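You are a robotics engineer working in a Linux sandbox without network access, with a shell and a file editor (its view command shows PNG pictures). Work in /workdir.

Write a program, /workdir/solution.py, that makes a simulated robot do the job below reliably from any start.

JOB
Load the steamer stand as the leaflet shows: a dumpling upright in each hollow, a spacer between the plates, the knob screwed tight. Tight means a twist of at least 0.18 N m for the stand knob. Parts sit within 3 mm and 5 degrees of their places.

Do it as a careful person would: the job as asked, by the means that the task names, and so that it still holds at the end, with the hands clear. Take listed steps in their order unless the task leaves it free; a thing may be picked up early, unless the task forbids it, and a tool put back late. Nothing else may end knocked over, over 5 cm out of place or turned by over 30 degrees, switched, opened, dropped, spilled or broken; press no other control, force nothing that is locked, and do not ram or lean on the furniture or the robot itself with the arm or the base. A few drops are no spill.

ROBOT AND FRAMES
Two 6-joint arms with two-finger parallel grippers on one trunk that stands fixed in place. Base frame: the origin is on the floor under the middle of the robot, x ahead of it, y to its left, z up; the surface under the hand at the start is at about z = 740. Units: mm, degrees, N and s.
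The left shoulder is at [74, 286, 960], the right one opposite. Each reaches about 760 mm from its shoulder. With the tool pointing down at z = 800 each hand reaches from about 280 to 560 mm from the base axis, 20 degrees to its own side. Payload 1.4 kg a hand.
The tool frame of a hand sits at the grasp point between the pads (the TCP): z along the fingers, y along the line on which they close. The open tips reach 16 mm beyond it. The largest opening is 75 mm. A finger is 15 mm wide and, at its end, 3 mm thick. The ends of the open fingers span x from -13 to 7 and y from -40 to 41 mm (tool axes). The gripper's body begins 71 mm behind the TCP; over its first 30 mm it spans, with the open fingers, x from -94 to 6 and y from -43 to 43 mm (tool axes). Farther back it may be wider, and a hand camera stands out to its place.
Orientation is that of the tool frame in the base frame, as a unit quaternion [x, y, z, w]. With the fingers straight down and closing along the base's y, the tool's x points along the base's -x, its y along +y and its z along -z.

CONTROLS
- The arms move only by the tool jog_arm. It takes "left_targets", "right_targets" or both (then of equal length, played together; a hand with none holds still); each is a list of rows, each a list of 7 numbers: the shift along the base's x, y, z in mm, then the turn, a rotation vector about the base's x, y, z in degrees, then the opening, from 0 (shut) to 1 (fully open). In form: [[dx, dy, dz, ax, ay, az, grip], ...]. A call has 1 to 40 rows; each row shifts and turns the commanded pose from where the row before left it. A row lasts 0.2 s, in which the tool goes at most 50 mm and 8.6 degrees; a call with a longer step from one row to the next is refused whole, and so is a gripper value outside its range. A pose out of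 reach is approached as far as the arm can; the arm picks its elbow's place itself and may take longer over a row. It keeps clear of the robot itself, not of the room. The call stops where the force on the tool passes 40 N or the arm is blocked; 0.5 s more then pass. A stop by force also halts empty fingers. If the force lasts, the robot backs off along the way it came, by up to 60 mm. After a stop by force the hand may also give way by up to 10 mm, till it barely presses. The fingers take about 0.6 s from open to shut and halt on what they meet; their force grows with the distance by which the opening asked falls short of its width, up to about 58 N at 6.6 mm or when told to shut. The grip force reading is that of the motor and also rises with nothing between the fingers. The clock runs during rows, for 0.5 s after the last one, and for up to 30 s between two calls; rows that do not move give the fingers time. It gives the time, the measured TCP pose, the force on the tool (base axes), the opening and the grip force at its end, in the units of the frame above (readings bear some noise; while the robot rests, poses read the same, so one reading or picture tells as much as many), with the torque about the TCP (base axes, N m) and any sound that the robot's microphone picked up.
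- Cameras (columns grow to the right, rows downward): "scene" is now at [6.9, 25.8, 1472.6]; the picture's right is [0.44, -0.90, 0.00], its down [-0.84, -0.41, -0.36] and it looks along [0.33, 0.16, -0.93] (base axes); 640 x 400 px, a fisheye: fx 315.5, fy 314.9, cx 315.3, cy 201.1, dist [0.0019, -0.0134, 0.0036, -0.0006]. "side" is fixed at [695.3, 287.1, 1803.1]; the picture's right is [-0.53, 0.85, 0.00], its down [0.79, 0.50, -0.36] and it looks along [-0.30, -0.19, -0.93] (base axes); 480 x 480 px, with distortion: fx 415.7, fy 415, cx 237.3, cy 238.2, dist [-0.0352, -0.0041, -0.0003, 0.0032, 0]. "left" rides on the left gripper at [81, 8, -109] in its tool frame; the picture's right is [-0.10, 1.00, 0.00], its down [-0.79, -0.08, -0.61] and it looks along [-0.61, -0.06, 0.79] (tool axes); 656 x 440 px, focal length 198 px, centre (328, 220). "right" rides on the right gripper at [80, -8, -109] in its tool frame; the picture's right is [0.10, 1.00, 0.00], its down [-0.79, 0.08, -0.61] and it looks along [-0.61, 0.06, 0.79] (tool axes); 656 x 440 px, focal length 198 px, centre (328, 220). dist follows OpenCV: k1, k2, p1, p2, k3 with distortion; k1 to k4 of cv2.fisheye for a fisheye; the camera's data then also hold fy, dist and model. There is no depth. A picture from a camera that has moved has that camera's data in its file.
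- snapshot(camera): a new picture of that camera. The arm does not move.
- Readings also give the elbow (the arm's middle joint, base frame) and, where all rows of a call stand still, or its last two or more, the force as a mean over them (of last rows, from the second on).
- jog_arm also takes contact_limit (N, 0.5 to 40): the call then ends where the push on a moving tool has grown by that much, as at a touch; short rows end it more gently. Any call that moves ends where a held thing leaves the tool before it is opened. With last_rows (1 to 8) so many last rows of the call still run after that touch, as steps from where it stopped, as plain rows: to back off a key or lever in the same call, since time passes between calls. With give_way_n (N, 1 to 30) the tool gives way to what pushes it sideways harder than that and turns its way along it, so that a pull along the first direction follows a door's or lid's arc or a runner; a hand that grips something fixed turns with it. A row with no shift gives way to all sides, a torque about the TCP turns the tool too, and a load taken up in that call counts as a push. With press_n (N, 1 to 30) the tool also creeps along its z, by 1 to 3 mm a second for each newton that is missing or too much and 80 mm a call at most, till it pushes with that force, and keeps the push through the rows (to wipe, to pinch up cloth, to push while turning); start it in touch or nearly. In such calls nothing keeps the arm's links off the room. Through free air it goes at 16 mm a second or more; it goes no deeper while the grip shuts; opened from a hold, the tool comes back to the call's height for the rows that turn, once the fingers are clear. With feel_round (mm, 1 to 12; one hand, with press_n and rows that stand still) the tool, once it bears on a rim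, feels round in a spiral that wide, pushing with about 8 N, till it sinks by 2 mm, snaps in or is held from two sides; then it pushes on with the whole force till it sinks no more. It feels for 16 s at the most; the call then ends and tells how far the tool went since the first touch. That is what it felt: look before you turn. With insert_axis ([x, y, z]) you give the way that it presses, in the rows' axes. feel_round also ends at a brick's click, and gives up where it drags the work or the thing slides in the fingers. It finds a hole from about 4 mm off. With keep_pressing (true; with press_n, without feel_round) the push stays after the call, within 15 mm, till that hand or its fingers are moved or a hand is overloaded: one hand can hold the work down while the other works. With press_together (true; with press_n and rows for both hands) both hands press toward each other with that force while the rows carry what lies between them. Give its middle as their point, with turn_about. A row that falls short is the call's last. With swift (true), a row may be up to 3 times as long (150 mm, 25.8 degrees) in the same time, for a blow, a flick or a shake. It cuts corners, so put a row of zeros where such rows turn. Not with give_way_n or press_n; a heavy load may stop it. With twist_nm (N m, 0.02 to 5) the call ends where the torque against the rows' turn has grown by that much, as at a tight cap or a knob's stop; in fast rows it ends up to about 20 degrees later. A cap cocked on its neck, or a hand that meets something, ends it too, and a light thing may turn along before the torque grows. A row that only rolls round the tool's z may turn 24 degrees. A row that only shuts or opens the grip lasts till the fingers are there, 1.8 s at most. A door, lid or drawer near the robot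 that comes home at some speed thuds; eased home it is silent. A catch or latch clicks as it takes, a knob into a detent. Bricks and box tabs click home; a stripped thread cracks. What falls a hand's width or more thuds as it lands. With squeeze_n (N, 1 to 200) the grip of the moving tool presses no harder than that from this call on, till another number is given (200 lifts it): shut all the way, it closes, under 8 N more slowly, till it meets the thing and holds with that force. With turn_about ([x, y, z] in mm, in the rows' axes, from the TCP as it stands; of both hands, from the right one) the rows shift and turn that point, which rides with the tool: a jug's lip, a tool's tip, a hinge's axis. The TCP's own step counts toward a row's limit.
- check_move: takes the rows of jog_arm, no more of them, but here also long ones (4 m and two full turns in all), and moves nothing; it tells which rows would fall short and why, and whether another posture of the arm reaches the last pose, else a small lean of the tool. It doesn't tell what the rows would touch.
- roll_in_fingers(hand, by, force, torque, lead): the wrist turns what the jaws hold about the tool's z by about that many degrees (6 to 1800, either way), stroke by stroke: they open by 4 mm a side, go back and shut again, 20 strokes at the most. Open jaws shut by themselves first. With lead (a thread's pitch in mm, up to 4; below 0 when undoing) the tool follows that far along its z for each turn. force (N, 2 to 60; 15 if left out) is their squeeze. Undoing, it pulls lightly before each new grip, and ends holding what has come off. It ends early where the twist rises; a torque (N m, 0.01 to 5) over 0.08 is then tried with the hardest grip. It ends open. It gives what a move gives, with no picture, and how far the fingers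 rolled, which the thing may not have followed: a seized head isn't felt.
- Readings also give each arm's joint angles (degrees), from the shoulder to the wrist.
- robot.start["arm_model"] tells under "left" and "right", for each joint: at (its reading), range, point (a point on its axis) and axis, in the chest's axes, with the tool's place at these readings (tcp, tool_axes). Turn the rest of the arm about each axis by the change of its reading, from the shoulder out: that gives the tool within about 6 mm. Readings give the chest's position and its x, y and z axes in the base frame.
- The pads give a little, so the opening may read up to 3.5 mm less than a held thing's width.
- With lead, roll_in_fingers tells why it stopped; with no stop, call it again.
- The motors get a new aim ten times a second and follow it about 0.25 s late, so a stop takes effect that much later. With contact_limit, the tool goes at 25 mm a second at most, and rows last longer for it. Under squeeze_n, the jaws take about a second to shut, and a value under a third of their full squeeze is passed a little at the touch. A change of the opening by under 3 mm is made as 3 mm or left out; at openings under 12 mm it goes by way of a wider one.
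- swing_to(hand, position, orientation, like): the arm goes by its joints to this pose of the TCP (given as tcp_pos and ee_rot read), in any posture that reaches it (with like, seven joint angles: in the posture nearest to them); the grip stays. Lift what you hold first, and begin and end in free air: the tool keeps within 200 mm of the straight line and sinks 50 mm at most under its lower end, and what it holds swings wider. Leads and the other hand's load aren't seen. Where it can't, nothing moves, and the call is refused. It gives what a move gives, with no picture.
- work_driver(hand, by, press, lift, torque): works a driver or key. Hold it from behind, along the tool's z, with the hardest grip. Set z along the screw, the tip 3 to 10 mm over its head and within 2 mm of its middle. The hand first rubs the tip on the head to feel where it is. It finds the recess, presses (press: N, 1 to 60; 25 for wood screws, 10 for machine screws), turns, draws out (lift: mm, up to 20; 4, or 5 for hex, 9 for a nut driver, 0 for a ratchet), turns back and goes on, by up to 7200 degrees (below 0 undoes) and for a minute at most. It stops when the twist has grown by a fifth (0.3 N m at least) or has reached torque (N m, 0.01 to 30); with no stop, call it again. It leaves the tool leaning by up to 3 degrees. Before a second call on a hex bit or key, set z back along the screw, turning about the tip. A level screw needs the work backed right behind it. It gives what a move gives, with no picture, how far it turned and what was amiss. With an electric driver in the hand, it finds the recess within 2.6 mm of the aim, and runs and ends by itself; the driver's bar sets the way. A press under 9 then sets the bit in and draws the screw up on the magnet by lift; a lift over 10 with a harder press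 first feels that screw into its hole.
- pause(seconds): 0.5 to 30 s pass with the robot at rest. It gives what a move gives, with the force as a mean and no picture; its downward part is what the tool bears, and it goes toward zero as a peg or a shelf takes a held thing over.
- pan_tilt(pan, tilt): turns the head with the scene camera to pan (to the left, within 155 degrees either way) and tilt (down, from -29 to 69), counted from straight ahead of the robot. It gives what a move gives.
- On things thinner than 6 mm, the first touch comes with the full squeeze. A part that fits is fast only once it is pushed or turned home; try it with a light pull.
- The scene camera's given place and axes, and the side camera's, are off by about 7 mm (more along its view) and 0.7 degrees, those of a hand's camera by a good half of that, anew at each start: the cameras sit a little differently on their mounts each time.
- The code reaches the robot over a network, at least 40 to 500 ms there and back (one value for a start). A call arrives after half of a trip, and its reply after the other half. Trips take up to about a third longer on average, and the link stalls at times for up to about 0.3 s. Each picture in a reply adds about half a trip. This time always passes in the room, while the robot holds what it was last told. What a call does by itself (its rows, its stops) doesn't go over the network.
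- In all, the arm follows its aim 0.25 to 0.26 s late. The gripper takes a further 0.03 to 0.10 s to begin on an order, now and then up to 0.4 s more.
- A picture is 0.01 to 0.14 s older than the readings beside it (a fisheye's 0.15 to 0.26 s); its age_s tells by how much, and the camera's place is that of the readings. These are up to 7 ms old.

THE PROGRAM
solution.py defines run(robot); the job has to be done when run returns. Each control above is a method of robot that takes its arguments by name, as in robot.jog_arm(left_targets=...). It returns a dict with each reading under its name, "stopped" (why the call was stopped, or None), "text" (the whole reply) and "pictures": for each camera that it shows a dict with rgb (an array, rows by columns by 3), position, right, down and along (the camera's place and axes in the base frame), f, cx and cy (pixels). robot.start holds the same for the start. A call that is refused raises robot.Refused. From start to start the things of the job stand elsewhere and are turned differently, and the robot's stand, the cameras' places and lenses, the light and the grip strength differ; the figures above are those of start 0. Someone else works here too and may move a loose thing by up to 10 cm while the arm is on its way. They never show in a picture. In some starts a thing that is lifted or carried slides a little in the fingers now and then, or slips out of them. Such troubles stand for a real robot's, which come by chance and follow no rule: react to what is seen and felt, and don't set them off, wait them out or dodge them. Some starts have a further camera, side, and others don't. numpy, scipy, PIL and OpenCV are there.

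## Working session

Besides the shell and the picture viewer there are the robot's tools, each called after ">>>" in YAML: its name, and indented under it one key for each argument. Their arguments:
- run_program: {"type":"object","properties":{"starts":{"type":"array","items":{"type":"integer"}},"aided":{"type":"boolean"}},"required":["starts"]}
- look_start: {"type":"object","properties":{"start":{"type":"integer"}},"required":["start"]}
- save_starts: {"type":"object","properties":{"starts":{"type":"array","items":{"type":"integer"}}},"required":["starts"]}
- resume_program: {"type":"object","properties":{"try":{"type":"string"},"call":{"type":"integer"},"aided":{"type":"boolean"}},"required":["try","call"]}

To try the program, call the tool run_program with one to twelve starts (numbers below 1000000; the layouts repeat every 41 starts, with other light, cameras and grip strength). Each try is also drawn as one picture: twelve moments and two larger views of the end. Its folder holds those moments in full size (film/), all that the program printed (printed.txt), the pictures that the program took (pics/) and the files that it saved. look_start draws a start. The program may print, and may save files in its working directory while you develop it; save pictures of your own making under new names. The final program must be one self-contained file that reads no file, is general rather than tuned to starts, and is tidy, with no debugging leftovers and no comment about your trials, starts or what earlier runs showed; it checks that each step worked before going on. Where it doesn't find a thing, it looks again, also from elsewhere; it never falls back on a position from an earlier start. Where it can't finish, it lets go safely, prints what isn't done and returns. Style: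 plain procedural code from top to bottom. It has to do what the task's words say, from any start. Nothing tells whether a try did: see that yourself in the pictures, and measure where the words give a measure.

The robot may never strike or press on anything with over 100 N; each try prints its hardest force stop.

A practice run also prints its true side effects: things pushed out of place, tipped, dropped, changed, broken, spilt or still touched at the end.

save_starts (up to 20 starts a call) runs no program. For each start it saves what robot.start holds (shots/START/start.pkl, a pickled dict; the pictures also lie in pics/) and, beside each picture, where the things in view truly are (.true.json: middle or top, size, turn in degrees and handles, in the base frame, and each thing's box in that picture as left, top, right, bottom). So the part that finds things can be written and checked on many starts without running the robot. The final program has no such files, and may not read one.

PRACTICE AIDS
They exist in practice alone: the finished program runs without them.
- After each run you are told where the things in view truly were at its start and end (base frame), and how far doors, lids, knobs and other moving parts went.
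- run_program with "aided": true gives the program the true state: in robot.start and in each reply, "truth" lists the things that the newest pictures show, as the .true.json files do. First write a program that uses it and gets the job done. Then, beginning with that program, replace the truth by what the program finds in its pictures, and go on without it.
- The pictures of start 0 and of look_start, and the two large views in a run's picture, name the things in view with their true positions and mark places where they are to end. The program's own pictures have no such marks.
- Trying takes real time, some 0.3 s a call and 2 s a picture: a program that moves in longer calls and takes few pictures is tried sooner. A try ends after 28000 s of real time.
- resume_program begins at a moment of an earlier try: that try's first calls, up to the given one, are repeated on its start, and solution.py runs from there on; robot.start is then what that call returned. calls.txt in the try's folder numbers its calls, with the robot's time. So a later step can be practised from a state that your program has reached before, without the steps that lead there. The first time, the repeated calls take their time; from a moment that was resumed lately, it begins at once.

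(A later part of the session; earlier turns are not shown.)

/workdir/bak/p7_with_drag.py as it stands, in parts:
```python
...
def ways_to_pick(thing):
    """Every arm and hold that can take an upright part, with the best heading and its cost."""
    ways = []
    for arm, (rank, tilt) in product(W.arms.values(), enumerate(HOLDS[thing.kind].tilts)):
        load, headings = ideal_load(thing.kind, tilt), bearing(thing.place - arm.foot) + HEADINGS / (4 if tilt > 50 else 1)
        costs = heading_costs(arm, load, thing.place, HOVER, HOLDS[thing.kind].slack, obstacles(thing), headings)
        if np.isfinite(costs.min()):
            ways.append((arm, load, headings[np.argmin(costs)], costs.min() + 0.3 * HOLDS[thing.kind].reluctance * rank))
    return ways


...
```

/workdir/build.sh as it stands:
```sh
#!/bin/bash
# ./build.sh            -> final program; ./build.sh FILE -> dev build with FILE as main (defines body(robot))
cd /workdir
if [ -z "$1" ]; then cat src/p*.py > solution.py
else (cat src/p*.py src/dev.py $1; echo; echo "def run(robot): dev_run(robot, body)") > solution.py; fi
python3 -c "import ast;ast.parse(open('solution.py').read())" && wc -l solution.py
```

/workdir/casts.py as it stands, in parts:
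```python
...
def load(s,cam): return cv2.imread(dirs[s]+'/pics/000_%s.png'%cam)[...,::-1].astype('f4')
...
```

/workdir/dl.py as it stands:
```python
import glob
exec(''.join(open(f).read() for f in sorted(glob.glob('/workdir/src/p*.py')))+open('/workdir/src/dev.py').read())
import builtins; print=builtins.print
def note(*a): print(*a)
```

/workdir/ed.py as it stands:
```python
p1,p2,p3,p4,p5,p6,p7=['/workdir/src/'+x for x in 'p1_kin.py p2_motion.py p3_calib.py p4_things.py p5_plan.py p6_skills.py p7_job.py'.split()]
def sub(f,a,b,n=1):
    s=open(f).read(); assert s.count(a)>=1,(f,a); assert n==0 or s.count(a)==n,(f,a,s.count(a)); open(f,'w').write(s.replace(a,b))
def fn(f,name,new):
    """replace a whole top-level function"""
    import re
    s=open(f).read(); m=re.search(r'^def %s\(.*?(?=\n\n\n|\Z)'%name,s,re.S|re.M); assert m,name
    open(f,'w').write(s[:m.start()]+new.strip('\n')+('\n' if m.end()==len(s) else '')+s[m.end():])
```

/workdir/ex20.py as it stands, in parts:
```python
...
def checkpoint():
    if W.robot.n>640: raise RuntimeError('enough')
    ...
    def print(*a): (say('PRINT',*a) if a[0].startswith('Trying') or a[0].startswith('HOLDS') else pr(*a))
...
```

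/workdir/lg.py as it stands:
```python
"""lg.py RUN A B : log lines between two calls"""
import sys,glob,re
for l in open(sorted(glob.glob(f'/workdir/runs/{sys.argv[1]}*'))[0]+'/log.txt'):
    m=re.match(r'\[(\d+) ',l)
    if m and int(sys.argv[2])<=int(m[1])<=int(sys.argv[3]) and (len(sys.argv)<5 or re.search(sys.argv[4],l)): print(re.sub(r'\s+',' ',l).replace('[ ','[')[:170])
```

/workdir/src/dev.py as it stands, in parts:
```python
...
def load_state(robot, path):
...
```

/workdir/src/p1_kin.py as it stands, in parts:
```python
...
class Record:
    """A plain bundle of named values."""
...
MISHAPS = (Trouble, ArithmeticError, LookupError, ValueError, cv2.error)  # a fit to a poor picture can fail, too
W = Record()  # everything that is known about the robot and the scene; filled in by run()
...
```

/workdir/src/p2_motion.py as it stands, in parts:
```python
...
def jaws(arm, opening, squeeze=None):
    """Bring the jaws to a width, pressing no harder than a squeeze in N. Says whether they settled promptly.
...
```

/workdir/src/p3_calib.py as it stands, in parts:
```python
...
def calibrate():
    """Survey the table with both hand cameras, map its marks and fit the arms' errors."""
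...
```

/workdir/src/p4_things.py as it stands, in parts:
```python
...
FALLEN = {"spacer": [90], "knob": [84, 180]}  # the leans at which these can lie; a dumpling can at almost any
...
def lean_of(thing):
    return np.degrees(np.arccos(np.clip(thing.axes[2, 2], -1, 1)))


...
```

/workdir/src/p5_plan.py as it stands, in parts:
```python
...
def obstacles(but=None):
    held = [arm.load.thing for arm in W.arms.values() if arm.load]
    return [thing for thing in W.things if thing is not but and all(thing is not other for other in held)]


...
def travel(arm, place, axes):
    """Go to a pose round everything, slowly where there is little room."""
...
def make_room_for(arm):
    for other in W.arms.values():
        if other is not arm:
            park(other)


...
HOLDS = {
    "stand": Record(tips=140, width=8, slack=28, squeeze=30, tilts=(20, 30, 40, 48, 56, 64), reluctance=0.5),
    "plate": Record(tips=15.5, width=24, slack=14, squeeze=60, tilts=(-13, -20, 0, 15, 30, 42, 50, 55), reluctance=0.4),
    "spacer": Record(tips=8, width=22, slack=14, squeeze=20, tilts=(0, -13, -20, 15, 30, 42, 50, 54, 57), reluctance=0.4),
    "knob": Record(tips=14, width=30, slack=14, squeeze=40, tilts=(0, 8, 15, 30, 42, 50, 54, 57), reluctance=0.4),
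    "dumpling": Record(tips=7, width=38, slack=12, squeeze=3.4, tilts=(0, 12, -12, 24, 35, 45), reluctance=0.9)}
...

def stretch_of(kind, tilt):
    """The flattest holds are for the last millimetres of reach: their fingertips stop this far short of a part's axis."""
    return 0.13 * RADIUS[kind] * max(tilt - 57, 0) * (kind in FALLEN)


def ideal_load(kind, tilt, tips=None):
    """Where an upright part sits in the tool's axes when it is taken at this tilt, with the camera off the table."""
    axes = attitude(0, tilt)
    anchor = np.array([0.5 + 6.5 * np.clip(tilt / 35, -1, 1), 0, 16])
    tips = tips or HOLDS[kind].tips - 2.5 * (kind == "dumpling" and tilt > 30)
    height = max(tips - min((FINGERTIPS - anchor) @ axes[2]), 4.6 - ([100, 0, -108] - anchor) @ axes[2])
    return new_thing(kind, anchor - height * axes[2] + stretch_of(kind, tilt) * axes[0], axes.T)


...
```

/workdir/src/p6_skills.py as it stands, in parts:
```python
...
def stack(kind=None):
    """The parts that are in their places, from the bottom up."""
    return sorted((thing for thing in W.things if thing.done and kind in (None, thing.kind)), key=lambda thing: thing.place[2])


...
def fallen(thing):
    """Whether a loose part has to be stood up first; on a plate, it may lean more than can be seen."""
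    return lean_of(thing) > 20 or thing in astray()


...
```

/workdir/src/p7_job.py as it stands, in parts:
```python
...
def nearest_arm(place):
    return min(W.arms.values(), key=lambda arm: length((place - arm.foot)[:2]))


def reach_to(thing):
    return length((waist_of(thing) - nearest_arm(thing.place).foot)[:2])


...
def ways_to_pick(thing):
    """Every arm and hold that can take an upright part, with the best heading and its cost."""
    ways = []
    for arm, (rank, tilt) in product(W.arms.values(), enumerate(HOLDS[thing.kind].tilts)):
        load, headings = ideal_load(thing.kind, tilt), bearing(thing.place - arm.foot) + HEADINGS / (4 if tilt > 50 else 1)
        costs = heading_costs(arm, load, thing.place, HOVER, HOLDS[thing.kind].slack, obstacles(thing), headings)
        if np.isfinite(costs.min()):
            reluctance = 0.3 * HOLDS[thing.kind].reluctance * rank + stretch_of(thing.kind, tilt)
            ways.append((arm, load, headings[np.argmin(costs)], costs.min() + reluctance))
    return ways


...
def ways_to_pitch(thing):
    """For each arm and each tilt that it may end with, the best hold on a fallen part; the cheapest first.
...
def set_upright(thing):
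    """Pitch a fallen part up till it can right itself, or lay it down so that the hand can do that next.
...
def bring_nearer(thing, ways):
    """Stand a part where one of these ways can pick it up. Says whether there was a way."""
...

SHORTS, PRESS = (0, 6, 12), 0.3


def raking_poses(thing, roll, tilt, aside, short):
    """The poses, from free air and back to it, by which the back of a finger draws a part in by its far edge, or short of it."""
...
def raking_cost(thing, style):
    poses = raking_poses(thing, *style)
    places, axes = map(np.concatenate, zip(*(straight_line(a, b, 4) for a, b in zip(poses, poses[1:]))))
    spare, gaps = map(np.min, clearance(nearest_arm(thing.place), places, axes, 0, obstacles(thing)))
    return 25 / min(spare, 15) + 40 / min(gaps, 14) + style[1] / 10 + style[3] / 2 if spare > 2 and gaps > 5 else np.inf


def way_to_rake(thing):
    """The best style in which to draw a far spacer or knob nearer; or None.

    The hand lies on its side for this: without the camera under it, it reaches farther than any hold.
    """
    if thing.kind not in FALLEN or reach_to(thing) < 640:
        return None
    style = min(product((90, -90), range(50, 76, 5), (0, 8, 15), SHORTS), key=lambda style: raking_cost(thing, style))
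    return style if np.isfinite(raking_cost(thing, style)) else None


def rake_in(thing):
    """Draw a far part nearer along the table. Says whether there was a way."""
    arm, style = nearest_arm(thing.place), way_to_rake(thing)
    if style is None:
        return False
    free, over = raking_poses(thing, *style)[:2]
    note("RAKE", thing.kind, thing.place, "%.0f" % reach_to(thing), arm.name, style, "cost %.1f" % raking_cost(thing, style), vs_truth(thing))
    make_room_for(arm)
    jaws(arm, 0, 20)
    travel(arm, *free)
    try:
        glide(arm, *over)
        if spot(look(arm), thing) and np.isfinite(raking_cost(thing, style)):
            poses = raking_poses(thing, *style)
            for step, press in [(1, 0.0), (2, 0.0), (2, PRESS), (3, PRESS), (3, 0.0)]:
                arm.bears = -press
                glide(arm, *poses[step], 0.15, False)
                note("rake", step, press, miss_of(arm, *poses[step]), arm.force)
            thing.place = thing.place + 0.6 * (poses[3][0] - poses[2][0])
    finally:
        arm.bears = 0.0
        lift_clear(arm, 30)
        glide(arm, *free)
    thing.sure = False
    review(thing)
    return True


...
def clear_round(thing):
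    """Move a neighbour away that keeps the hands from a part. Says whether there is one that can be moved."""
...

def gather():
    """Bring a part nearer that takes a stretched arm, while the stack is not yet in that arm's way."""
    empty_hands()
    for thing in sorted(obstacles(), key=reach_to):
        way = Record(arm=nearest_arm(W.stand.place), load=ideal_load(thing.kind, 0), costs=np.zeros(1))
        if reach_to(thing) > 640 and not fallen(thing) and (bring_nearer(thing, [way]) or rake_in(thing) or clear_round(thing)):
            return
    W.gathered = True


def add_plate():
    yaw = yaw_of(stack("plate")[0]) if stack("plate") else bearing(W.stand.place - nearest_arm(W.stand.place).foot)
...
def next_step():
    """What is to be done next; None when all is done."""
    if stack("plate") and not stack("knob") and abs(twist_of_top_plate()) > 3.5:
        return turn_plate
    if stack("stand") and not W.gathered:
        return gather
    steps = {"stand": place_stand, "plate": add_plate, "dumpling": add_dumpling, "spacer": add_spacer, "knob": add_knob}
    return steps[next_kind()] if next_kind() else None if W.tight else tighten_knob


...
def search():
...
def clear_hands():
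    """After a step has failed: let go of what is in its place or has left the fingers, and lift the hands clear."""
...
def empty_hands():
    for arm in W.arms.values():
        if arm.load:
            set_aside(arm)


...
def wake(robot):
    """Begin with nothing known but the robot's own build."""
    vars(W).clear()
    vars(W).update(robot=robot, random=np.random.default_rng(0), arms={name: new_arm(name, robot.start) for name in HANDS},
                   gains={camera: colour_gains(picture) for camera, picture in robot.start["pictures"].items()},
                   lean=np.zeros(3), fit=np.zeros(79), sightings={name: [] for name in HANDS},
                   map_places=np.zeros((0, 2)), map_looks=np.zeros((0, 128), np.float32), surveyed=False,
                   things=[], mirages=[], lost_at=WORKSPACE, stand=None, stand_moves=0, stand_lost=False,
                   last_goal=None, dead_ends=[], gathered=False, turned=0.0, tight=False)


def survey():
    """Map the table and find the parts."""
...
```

```bash
cd /workdir && PYTHONPATH=. python3 - <<'E'
from ed import *
sub(p7,'''SHORTS, PRESS = (0, 6, 12), 0.3


''','')
sub(p7,'(0, 8, 15), SHORTS)','(0, 8, 15), (0, 6))')
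sub(p7,'[(1, 0.0), (2, 0.0), (2, PRESS), (3, PRESS), (3, 0.0)]','[(1, 0.0), (2, 0.0), (2, 0.3), (3, 0.3), (3, 0.0)]')
sub(p7,'''    if thing.kind not in FALLEN or reach_to(thing) < 640:
        return None''','''    if thing.kind not in FALLEN or reach_to(thing) < 640 or W.rakes >= 12:
        return None''')
sub(p7,'''    make_room_for(arm)
    jaws(arm, 0, 20)
    travel(arm, *free)''','''    W.rakes += 1
    make_room_for(arm)
    jaws(arm, 0, 20)
    travel(arm, *free)''')
sub(p7,'gathered=False, turned=0.0','gathered=False, rakes=0, turned=0.0')
sub(p7,'thing.place + 0.6 * (poses[3][0] - poses[2][0])','thing.place + 0.75 * (poses[3][0] - poses[2][0])')
sub(p7,'''            reluctance = 0.3 * HOLDS[thing.kind].reluctance * rank + stretch_of(thing.kind, tilt)
            ways.append((arm, load, headings[np.argmin(costs)], costs.min() + reluctance))''','''            ways.append((arm, load, headings[np.argmin(costs)], costs.min() + 0.3 * HOLDS[thing.kind].reluctance * rank))''')
s=open(p5).read()
a=s.index('def stretch_of'); b=s.index('def ideal_load')
s=s[:a]+s[b:]
s=s.replace(' + stretch_of(kind, tilt) * axes[0]','')
open(p5,'w').write(s)
E
cat > t5.py <<'E'
exec(open('dl.py').read())
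import time
load_state(None,'runs/069_start27/state_01_104.pkl'); W.rakes=0
for t in W.things:
    if t.kind in FALLEN: print(t.kind,t.place.round(),round(reach_to(t)),lean_of(t))
sp=max((t for t in W.things if t.kind=='spacer'),key=reach_to)
t0=time.time(); print(way_to_rake(sp), time.time()-t0)
things=W.things
W.things=[t for t in things if t.kind!='knob']
st=way_to_rake(sp); print(st, st and raking_cost(sp,st))
for short in (0,6):
    print(short, sorted((round(raking_cost(sp,(r,t,a,short)),1),r,t,a) for r in (90,-90) for t in range(50,81,5) for a in (0,8,15))[:5])
W.things=things
load_state(None,'runs/069_start27/state_01_122.pkl'); W.rakes=0
for t in W.things:
    if t.kind in FALLEN: print(t.kind,t.place.round(),round(reach_to(t)),lean_of(t), len(ways_to_pitch(t)) if fallen(t) else '', way_to_rake(t))
E
python3 t5.py; sed -n '/^def spot_or_lose/,/^def /p;/^def spot(/,/^def /p;/^def views_of/,/^def /p' src/p*.py
```

```text
spacer [ 767. -177.  740.] 717 0.0
knob [ 662. -221.  740.] 607 0.0
spacer [383.  65. 740.] 400 0.0
None 1.479989767074585
(90, 65, 8, 0) 11.023809523809524
0 [(11.0, -90, 65, 8), (11.0, -90, 65, 15), (11.0, 90, 65, 8), (11.0, 90, 65, 15), (np.float64(11.2), -90, 60, 15)]
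6 [(13.5, -90, 60, 8), (13.5, -90, 60, 15), (13.5, 90, 60, 8), (13.5, 90, 60, 15), (14.0, -90, 65, 0)]
spacer [ 733. -184.  751.] 695 90.0 1 (-90, 50, 15, 0)
knob [ 662. -221.  740.] 607 0.0  None
spacer [383.  65. 740.] 400 0.0  None
def views_of(target):
    """Pictures of a place from one side after another, the clearest first, as steep as the empty hands can take them."""
    tilts, ups, backs = np.array(list(product((0, 15, 30, 45), (55, 95), (0, -45, 45, 90, 135))), float).T
    others, options = [thing for thing in obstacles() if length(waist_of(thing) - target) > 12], []
    for arm, side in product([arm for arm in W.arms.values() if not arm.load], (0, 80, -80)):
        heading = bearing(target - arm.foot) + side
        places, axes = target + ups[:, None] * UP - backs[:, None] * toward(heading), attitude(heading, tilts)
        spare, gaps = clearance(arm, places, axes, 50, obstacles())
        sight = target + np.linspace(0.2, 1, 14)[:, None, None] * (places + axes @ arm.lens - target)
        hidden = ramp(gaps_at(sight, others, np.ones(sight.shape[:2], bool)).min(0), 15, 0)
        costs = np.where((spare > 3) & (gaps > 14), 6 * hidden + tilts / 15 + ups / 50 + abs(backs) / 60, np.inf)
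        options.append((costs.min() + abs(side) / 160 + length(target - arm.foot) / 100,
                        arm, places[np.argmin(costs)], axes[np.argmin(costs)]))
    for cost, arm, place, axes in sorted(options, key=lambda option: option[0]):
        if np.isfinite(cost):
            make_room_for(arm)
            jaws(arm, 50)
            with suppress(NoWay):
                travel(arm, place, axes)
                yield look(arm)


# ---------------------------------------------------------------- choosing a hold

# How each part is held: the fingertips' height above its base, its width there, how much wider the
# jaws open, their squeeze in N, the tilts of the tool that may be used (the best first), and the
# cost of each step down that list.
HOLDS = {
    "stand": Record(tips=140, width=8, slack=28, squeeze=30, tilts=(20, 30, 40, 48, 56, 64), reluctance=0.5),
    "plate": Record(tips=15.5, width=24, slack=14, squeeze=60, tilts=(-13, -20, 0, 15, 30, 42, 50, 55), reluctance=0.4),
    "spacer": Record(tips=8, width=22, slack=14, squeeze=20, tilts=(0, -13, -20, 15, 30, 42, 50, 54, 57), reluctance=0.4),
    "knob": Record(tips=14, width=30, slack=14, squeeze=40, tilts=(0, 8, 15, 30, 42, 50, 54, 57), reluctance=0.4),
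    "dumpling": Record(tips=7, width=38, slack=12, squeeze=3.4, tilts=(0, 12, -12, 24, 35, 45), reluctance=0.9)}
FINGERTIPS = np.array([[-8.0, 0, 16], [7, 0, 16]])
HEADINGS = np.arange(-180, 180, 10.0)
PITCHES = (50, 35, 20, 0, -20, -40)  # the tilts at which a fallen part may be taken and put down
HOVER = 45.0


def ideal_load(kind, tilt, tips=None):
def spot(view, thing):
    """Refine where a loose thing is and which way up. Says whether the picture shows that."""
    others = in_the_way(view, thing.kind, waist_of(thing), thing)
    on_steel = thing.kind == "dumpling" and any(lies_on(other, thing.kind, thing.place) for other in obstacles())
    found, seen, fits = fit_outline(view, thing, SLIDING, others)
    good = (seen > 0.3 and fits > 0.6 or thing.kind == "stand" and seen > 0.12 and fits > 0.8) and not on_steel
    found, score = found if good else thing, 0
    if thing.kind == "plate" and good:
        found, score = fit_holes(view, found, SLIDING_AND_SPINNING, others)
        found, good = new_thing("plate", at_height(found.place, thing.place[2]), about(2, yaw_of(found))), score >= 8
    elif thing.kind == "dumpling" and thing.sure and lean_of(thing) > 20:
        found, score, _ = dumpling_from([sight_dumpling(view, waist_of(thing), 10)], waist_of(thing), thing.axes[:, 2])
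        good = score > LIKELY - 0.07
    elif thing.kind == "dumpling":
        standing = found if lean_of(found) < 20 else resting("dumpling", waist_of(found))
        pleated, score = fit_pleats(view, standing, square(6 if good else 9), others)
        unmoved = good and thing.sure and length(found.place - thing.place) < 5
        found, good = (pleated, True) if score > PLEATED else (found, unmoved)
    elif thing.kind in FALLEN and not (good and thing.sure):
        found = identify(view, thing.kind, waist_of(found), others)
        good = found is not None
    note("spot", thing.kind, good, good and (found.place, found.place - thing.place, round(lean_of(found))), "%.2f %.2f %.2f" % (seen, fits, score), "doubt %.2f" % view.doubt, vs_truth(found or thing))
    if good:
        thing.place, thing.axes, thing.sure = found.place, found.axes, True
    return good


def study_dumpling(view, dumpling):
def spot_or_lose(view, thing):
    """Spot a part, from other sides if something is there that this picture does not show well. Says whether this picture did."""
    if spot(view, thing):
        return True
    pixels = project(view, waist_of(thing) + square(4, 2)[None])
    if sample((view.grades["table"] + view.grades["leaf"]).astype(np.float32), pixels, 0).mean() < 0.6:
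        others = islice(views_of(waist_of(thing)), 4 if thing.kind in SMALL else 1)
        if study_dumpling(view, thing) if thing.kind == "dumpling" else any(spot(other, thing) for other in others):
            return False
    W.mirages.append(lose(thing))
    raise Trouble(f"the {thing.kind} is not where it was")


def top_layer():
```

```bash
cd /workdir && PYTHONPATH=. python3 - <<'E'
from ed import *
sub(p7,' or W.rakes >= 12','')
sub(p7,'    W.rakes += 1\n','')
sub(p7,'gathered=False, rakes=0, turned=0.0','errands_left=20, turned=0.0')
sub(p7,'if stack("stand") and not W.gathered:','if stack("stand") and W.errands_left:')
fn(p7,'gather','''
def gather():
    """Bring a part nearer that takes a stretched arm, while the stack is not yet in that arm's way."""
    empty_hands()
    W.errands_left -= 1
    for thing in sorted((thing for thing in obstacles() if reach_to(thing) > 640), key=reach_to):
        way = Record(arm=nearest_arm(W.stand.place), load=ideal_load(thing.kind, 0), costs=np.zeros(1))
        if (set_upright(thing) if fallen(thing) else bring_nearer(thing, [way])) or rake_in(thing) or clear_round(thing):
            return
    W.errands_left = 0
''')
E
cat > ex22.py <<'E'
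def body(robot):
    wake(robot); calibrate(); survey()
    def attempt(step):
        try: step()
        except MISHAPS as trouble:
            print('TROUBLE', trouble); clear_hands(); search()
    while not stack('stand'): checkpoint(); attempt(place_stand)
    while W.errands_left:
        checkpoint(); attempt(gather)
    print(str([(t.kind, round(reach_to(t)), round(lean_of(t))) for t in W.things if t.kind in FALLEN]))
E
grep -n gathered src/*.py; ./build.sh ex22.py; ls shots | head -60 | tr '\n' ' '
cat > t6.py <<'E'
import json,glob,numpy as np,pickle
for s in range(41):
    th={}
    for f in glob.glob(f'shots/{s}/**/*.true.json',recursive=True):
        d=json.load(open(f)); 
        for t in (d if isinstance(d,list) else d.get('things',[])):
            th[t.get('name')]=t
    if s==0: print(list(th.items())[:2])
    out=[]
    for n,t in th.items():
        if 'spacer' in n or 'knob' in n:
            p=np.array(t.get('middle') or t.get('top'))
            out.append((n,round(min(np.hypot(p[0]-60,p[1]-y) for y in (286,-286)))))
    print(s,out)
E
python3 t6.py | cut -c1-400 | head -45
```

```text
src/dev.py:84:    W.to_leaflet=W.walls[1][0]; W.gathered=getattr(W,'gathered',len(stack())>1)
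2804 solution.py
0 1 10 11 12 13 14 15 16 17 18 19 2 20 21 22 23 24 3 4 410 411 412 413 414 415 416 417 418 419 420 421 422 423 424 425 426 427 428 429 455 456 457 458 459 460 461 462 463 464 465 466 467 468 469 470 471 472 473 474 [('steamer stand', {'name': 'steamer stand', 'centre': [475.0, 20.0, 824.0], 'size': [124.0, 124.0, 168.0], 'yaw': 41.0, 'tilt': 0, 'foot_top_z': [740.0, 908.0], 'box': [314, 198, 371, 284]}), ('steamer plate', {'name': 'steamer plate', 'centre': [518.0, 315.0, 754.0], 'size': [168.0, 168.0, 28.0], 'yaw': -50.0, 'tilt': 0, 'foot_top_z': [740.0, 768.0], 'box': [441, 188, 532, 248]})]Traceback (most recent call last):
  File "/workdir/t6.py", line 13, in <module>
    out.append((n,round(min(np.hypot(p[0]-60,p[1]-y) for y in (286,-286)))))
                        ~~~^^^^^^^^^^^^^^^^^^^^^^^^^^^^^^^^^^^^^^^^^^^^^^
  File "/workdir/t6.py", line 13, in <genexpr>
    out.append((n,round(min(np.hypot(p[0]-60,p[1]-y) for y in (286,-286)))))
                                     ~^^^
IndexError: too many indices for array: array is 0-dimensional, but 1 were indexed
```

>>> run_program:
  starts: [27,68,65,42]
  aided: true

```text
start 27: the program ran to its end; ended at 319 s after 140 calls; force stops 0; side effects: none; picture: runs/070_start27/film.png
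truly, at the start (base frame, mm): steamer stand middle [574.0, 6.0, 824.0], turned -83.0 degrees; steamer plate middle [453.0, 197.0, 754.0], turned -97.0 degrees; rice dumpling middle [396.0, -195.0, 764.0], turned -86.0 degrees; rice dumpling middle [401.0, -263.0, 764.0], turned -49.0 degrees; rice dumpling middle [407.0, -331.0, 764.0], turned -12.0 degrees; rice dumpling middle [412.0, -398.0, 764.0], turned 25.0 degrees; brass spacer middle [731.0, -82.0, 752.0], turned -96.0 degrees; steamer plate middle [502.0, 471.0, 754.0], turned -75.0 degrees; rice dumpling middle [464.0, -190.0, 764.0], turned -49.0 degrees; rice dumpling middle [469.0, -257.0, 764.0], turned -12.0 degrees; rice dumpling middle [474.0, -325.0, 764.0], turned 25.0 degrees; rice dumpling middle [480.0, -393.0, 764.0], turned 62.0 degrees; brass spacer middle [767.0, -176.0, 752.0], turned -115.0 degrees; steamer plate middle [618.0, 315.0, 754.0], turned -50.0 degrees; rice dumpling middle [532.0, -184.0, 764.0], turned -12.0 degrees; rice dumpling middle [537.0, -252.0, 764.0], turned 25.0 degrees
truly, at the end (base frame, mm): steamer stand middle [400.0, -71.0, 824.0], turned -102.0 degrees; steamer plate middle [453.0, 197.0, 754.0], turned -97.0 degrees; rice dumpling middle [396.0, -195.0, 764.0], turned -86.0 degrees; rice dumpling middle [401.0, -263.0, 764.0], turned -49.0 degrees; rice dumpling middle [407.0, -331.0, 764.0], turned -12.0 degrees; rice dumpling middle [412.0, -398.0, 764.0], turned 25.0 degrees; brass spacer middle [478.0, -511.0, 752.0], turned -127.0 degrees; steamer plate middle [502.0, 471.0, 754.0], turned -75.0 degrees; rice dumpling middle [464.0, -190.0, 764.0], turned -49.0 degrees; rice dumpling middle [469.0, -257.0, 764.0], turned -12.0 degrees; rice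 dumpling middle [474.0, -325.0, 764.0], turned 25.0 degrees; rice dumpling middle [480.0, -393.0, 764.0], turned 62.0 degrees; brass spacer middle [413.0, -509.0, 752.0], turned -155.0 degrees; steamer plate middle [618.0, 315.0, 754.0], turned -50.0 degrees; rice dumpling middle [532.0, -184.0, 764.0], turned -12.0 degrees; rice dumpling middle [537.0, -252.0, 764.0], turned 25.0 degrees
[140 319s] [('spacer', 412, 0), ('spacer', 470, 0), ('knob', 610, 0)]
real 185 cpu 29

start 68: the program ran to its end; ended at 323 s after 142 calls; force stops 0; side effects: none; picture: runs/070_start68/film.png
truly, at the start (base frame, mm): steamer stand middle [574.0, 6.0, 824.0], turned -83.0 degrees; steamer plate middle [453.0, 197.0, 754.0], turned -97.0 degrees; rice dumpling middle [396.0, -195.0, 764.0], turned -86.0 degrees; rice dumpling middle [401.0, -263.0, 764.0], turned -49.0 degrees; rice dumpling middle [407.0, -331.0, 764.0], turned -12.0 degrees; rice dumpling middle [412.0, -398.0, 764.0], turned 25.0 degrees; brass spacer middle [731.0, -82.0, 752.0], turned -96.0 degrees; steamer plate middle [502.0, 471.0, 754.0], turned -75.0 degrees; rice dumpling middle [464.0, -190.0, 764.0], turned -49.0 degrees; rice dumpling middle [469.0, -257.0, 764.0], turned -12.0 degrees; rice dumpling middle [474.0, -325.0, 764.0], turned 25.0 degrees; rice dumpling middle [480.0, -393.0, 764.0], turned 62.0 degrees; brass spacer middle [767.0, -176.0, 752.0], turned -115.0 degrees; steamer plate middle [618.0, 315.0, 754.0], turned -50.0 degrees; rice dumpling middle [532.0, -184.0, 764.0], turned -12.0 degrees; rice dumpling middle [537.0, -252.0, 764.0], turned 25.0 degrees
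truly, at the end (base frame, mm): steamer stand middle [421.0, -63.0, 824.0], turned -99.0 degrees; steamer plate middle [453.0, 197.0, 754.0], turned -97.0 degrees; rice dumpling middle [396.0, -195.0, 764.0], turned -86.0 degrees; rice dumpling middle [401.0, -263.0, 764.0], turned -49.0 degrees; rice dumpling middle [407.0, -331.0, 764.0], turned -12.0 degrees; rice dumpling middle [412.0, -398.0, 764.0], turned 25.0 degrees; brass spacer middle [514.0, -556.0, 752.0], turned -125.0 degrees; steamer plate middle [502.0, 471.0, 754.0], turned -75.0 degrees; rice dumpling middle [464.0, -190.0, 764.0], turned -49.0 degrees; rice dumpling middle [469.0, -257.0, 764.0], turned -12.0 degrees; rice dumpling middle [474.0, -325.0, 764.0], turned 25.0 degrees; rice dumpling middle [480.0, -393.0, 764.0], turned 62.0 degrees; brass spacer middle [413.0, -510.0, 752.0], turned -154.0 degrees; steamer plate middle [618.0, 315.0, 754.0], turned -50.0 degrees; rice dumpling middle [532.0, -184.0, 764.0], turned -12.0 degrees; rice dumpling middle [537.0, -252.0, 764.0], turned 25.0 degrees
[56 134s] TROUBLE the left arm stopped short: stopped in row 9 (left hand): the held thing left the tool; the commanded 
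[142 323s] [('spacer', 468, 0), ('spacer', 413, 0), ('knob', 610, 0)]
real 184 cpu 30

start 65: the program ran to its end; ended at 460 s after 182 calls; force stops 0; side effects: none; picture: runs/070_start65/film.png
truly, at the start (base frame, mm): steamer stand middle [591.0, 83.0, 824.0], turned -111.0 degrees; steamer plate middle [446.0, 265.0, 754.0], turned -90.0 degrees; rice dumpling middle [417.0, -84.0, 764.0], turned -96.0 degrees; rice dumpling middle [410.0, -151.0, 764.0], turned -59.0 degrees; rice dumpling middle [402.0, -219.0, 764.0], turned -22.0 degrees; rice dumpling middle [395.0, -287.0, 764.0], turned 15.0 degrees; brass spacer middle [729.0, 14.0, 752.0], turned 85.0 degrees; steamer plate middle [477.0, 488.0, 754.0], turned -85.0 degrees; rice dumpling middle [485.0, -91.0, 764.0], turned -59.0 degrees; rice dumpling middle [477.0, -159.0, 764.0], turned -22.0 degrees; rice dumpling middle [470.0, -227.0, 764.0], turned 15.0 degrees; rice dumpling middle [463.0, -294.0, 764.0], turned 52.0 degrees; brass spacer middle [700.0, -127.0, 752.0], turned -88.0 degrees; steamer plate middle [651.0, 380.0, 754.0], turned -41.0 degrees; rice dumpling middle [552.0, -99.0, 764.0], turned -22.0 degrees; rice dumpling middle [545.0, -166.0, 764.0], turned 15.0 degrees
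truly, at the end (base frame, mm): steamer stand middle [403.0, 91.0, 824.0], turned -118.0 degrees; steamer plate middle [446.0, 265.0, 754.0], turned -90.0 degrees; rice dumpling middle [417.0, -84.0, 764.0], turned -96.0 degrees; rice dumpling middle [410.0, -151.0, 764.0], turned -59.0 degrees; rice dumpling middle [402.0, -219.0, 764.0], turned -22.0 degrees; brass spacer middle [373.0, 582.0, 752.0], turned 148.0 degrees; steamer plate middle [477.0, 488.0, 754.0], turned -85.0 degrees; rice dumpling middle [485.0, -91.0, 764.0], turned -59.0 degrees; rice dumpling middle [477.0, -159.0, 764.0], turned -22.0 degrees; rice dumpling middle [470.0, -227.0, 764.0], turned 15.0 degrees; rice dumpling middle [463.0, -294.0, 764.0], turned 52.0 degrees; brass spacer middle [531.0, 145.0, 752.0], turned -53.0 degrees; steamer plate middle [651.0, 380.0, 754.0], turned -41.0 degrees; rice dumpling middle [552.0, -99.0, 764.0], turned -22.0 degrees; rice dumpling middle [545.0, -166.0, 764.0], turned 15.0 degrees; rice dumpling middle [538.0, -234.0, 764.0], turned 52.0 degrees
[182 460s] [('spacer', 493, 0), ('spacer', 416, 0), ('knob', 502, 0)]
real 244 cpu 32

start 42: the program ran to its end; ended at 259 s after 105 calls; force stops 0; side effects: none; picture: runs/070_start42/film.png
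truly, at the start (base frame, mm): steamer stand middle [531.0, 56.0, 824.0], turned -94.0 degrees; steamer plate middle [395.0, 244.0, 754.0], turned -78.0 degrees; rice dumpling middle [365.0, -96.0, 764.0], turned -89.0 degrees; rice dumpling middle [367.0, -164.0, 764.0], turned -52.0 degrees; rice dumpling middle [368.0, -232.0, 764.0], turned -15.0 degrees; rice dumpling middle [370.0, -300.0, 764.0], turned 22.0 degrees; brass spacer middle [714.0, 39.0, 752.0], turned 58.0 degrees; steamer plate middle [396.0, 465.0, 754.0], turned -70.0 degrees; rice dumpling middle [433.0, -94.0, 764.0], turned -52.0 degrees; rice dumpling middle [435.0, -162.0, 764.0], turned -15.0 degrees; rice dumpling middle [436.0, -230.0, 764.0], turned 22.0 degrees; rice dumpling middle [438.0, -298.0, 764.0], turned 59.0 degrees; brass spacer middle [685.0, -156.0, 752.0], turned -118.0 degrees; steamer plate middle [578.0, 367.0, 754.0], turned -44.0 degrees; rice dumpling middle [501.0, -92.0, 764.0], turned -15.0 degrees; rice dumpling middle [503.0, -160.0, 764.0], turned 22.0 degrees
truly, at the end (base frame, mm): steamer stand middle [350.0, 64.0, 824.0], turned -107.0 degrees; steamer plate middle [395.0, 244.0, 754.0], turned -78.0 degrees; rice dumpling middle [365.0, -96.0, 764.0], turned -89.0 degrees; rice dumpling middle [367.0, -164.0, 764.0], turned -52.0 degrees; rice dumpling middle [368.0, -232.0, 764.0], turned -15.0 degrees; rice dumpling middle [370.0, -300.0, 764.0], turned 22.0 degrees; brass spacer middle [542.0, 178.0, 752.0], turned 99.0 degrees; steamer plate middle [396.0, 465.0, 754.0], turned -70.0 degrees; rice dumpling middle [433.0, -94.0, 764.0], turned -52.0 degrees; rice dumpling middle [435.0, -162.0, 764.0], turned -15.0 degrees; rice dumpling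 middle [436.0, -230.0, 764.0], turned 22.0 degrees; rice dumpling middle [438.0, -298.0, 764.0], turned 59.0 degrees; brass spacer middle [494.0, 64.0, 752.0], turned -91.0 degrees; steamer plate middle [578.0, 367.0, 754.0], turned -44.0 degrees; rice dumpling middle [501.0, -92.0, 764.0], turned -15.0 degrees; rice dumpling middle [503.0, -160.0, 764.0], turned 22.0 degrees
[105 258s] [('spacer', 499, 0), ('spacer', 495, 0), ('knob', 531, 0)]
real 150 cpu 23
```

```bash
cd /workdir && for s in 27 68 65 42; do echo == $s; python3 lg.py 070_start$s 0 999 'RAKE|SHIFT|TROUBLE|UPRIGHT'; done; python3 final.py; wc solution.py; grep -n "gathered\|stretch_of\|SHORTS" solution.py
```

```text
== 27
[43 106s] SHIFT stand [570.83 4.59 740. ] -> [398. -72. 740.] left tilt 40 -30.040309829914296 -50.0 cost 25.9 
[63 140s] RAKE spacer [733.83 -82.75 740. ] 708 right (90, 60, 8, 0) cost 10.5 T [-2.8 0.8 0. ] tilt 0 
[82 203s] SHIFT spacer [692.94 -93.55 740. ] -> [478. -512. 740.] right tilt 50 -1.9353714866074831 -30.0 cost 16.7 
[102 234s] RAKE spacer [768.99 -177.37 740. ] 720 right (-90, 65, 0, 0) cost 17.6 T [-2. 1.4 0. ] tilt 0 
[120 286s] SHIFT spacer [730.24 -185.13 740. ] -> [414. -512. 740.] right tilt 50 9.725334182494908 -30.0 cost 27.2 
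== 68
[43 107s] SHIFT stand [571.42 4.32 740. ] -> [398. -72. 740.] left tilt 40 -30.034943342877686 -50.0 cost 25.9 
[56 134s] PRINT TROUBLE the left arm stopped short: stopped in row 9 (left hand): the held thing left the tool; the commanded pose is now the measured one 
[64 146s] RAKE spacer [732.99 -83.59 740. ] 707 right (90, 55, 15, 0) cost 10.0 T [-2. 1.6 0. ] tilt 0 
[82 204s] SHIFT spacer [692.2 -94.94 740. ] -> [478. -512. 740.] right tilt 50 -2.029498140309066 -30.0 cost 16.2 
[103 236s] RAKE spacer [768.86 -177.11 740. ] 719 right (-90, 60, 0, 0) cost 21.2 T [-1.9 1.1 0. ] tilt 0 
[121 290s] SHIFT spacer [729.67 -184.77 740. ] -> [414. -512. 740.] right tilt 50 9.763143032829882 -30.0 cost 25.9 
== 65
[43 118s] SHIFT stand [585.81 82.12 740. ] -> [398. 88. 740.] left tilt 40 -22.507523050781888 -30.0 cost 24.5 
[63 157s] SHIFT spacer [698.24 -128.25 740. ] -> [526. 144. 740.] right tilt 50 25.061614306761683 60.0 cost 22.2 
[84 200s] RAKE spacer [727.96 13.08 740. ] 727 left (90, 60, 8, 0) cost 10.5 T [1. 0.9 0. ] tilt 0 
[103 266s] SHIFT spacer [688.87 28.41 740. ] -> [366. 576. 740.] left tilt 50 -23.357863443064126 40.0 cost 15.9 
[125 306s] RAKE knob [772.73 -149.19 740. ] 729 right (90, 75, 15, 6) cost 17.9 T none 
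[144 369s] RAKE knob [734.54 -156.41 740. ] 690 right (90, 55, 15, 0) cost 10.0 T none 
[162 426s] SHIFT knob [697.37 -162.72 740. ] -> [510. 80. 740.] right tilt 50 32.15527858547099 30.0 cost 23.2 
== 42
[43 123s] SHIFT stand [529.22 56.02 740. ] -> [350. 64. 740.] left tilt 30 -27.473250266074363 -40.0 cost 17.8 
[63 164s] SHIFT spacer [687.85 -156.87 740. ] -> [494. 64. 740.] right tilt 42 12.842413702173722 40.0 cost 14.2 
[84 209s] SHIFT spacer [717.08 37.44 740. ] -> [542. 176. 740.] left tilt 54 -21.78111193278796 20.0 cost 26.1 
unused top: ['_']
attrs never read: set()
2654 lines; longest 130 over 130: 0
  2653  16437 128663 solution.py
```

```bash
cd /workdir && cp solution.py final_071.py && mkdir -p bak/s071 && cp src/*.py bak/s071/ && python3 -m pyflakes solution.py 2>&1 | head; grep -n -i "truth\|note(\|checkpoint\|open(\|pickle\|trial\|earlier run\|start [0-9]" solution.py | head; grep -n "print(" solution.py; head -30 solution.py
```

```text
python3.13: No module named pyflakes
2617:            print(f"Trying again: {trouble}.")
2646:        print("The steamer stand is loaded and its knob is tight.")
2649:        print(f"Giving up: {trouble}. Not done: {', '.join(left + ['tightening the knob'])}.")
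"""Load the dumpling steamer: plate, four dumplings, spacer, ... and the knob on top.

The joint readings are several degrees off, so the program first calibrates both arms against the
mottled table top, and works in the table's frame from then on. Lengths are mm, angles degrees.
"""
from contextlib import suppress
from functools import cache
from itertools import chain, islice, product

import cv2
import numpy as np
from scipy.ndimage import gaussian_filter, map_coordinates, minimum_filter1d
from scipy.optimize import least_squares
from scipy.sparse.csgraph import dijkstra
from scipy.spatial import cKDTree
from scipy.spatial.transform import Rotation

TABLE = 740.0
WORKSPACE = np.array([450.0, 100.0, TABLE])  # the middle of the area that is mapped and searched
UP = np.array([0.0, 0.0, 1.0])
HANDS = ("left", "right")


class Record:
    """A plain bundle of named values."""

    def __init__(self, **values):
        vars(self).update(values)
```

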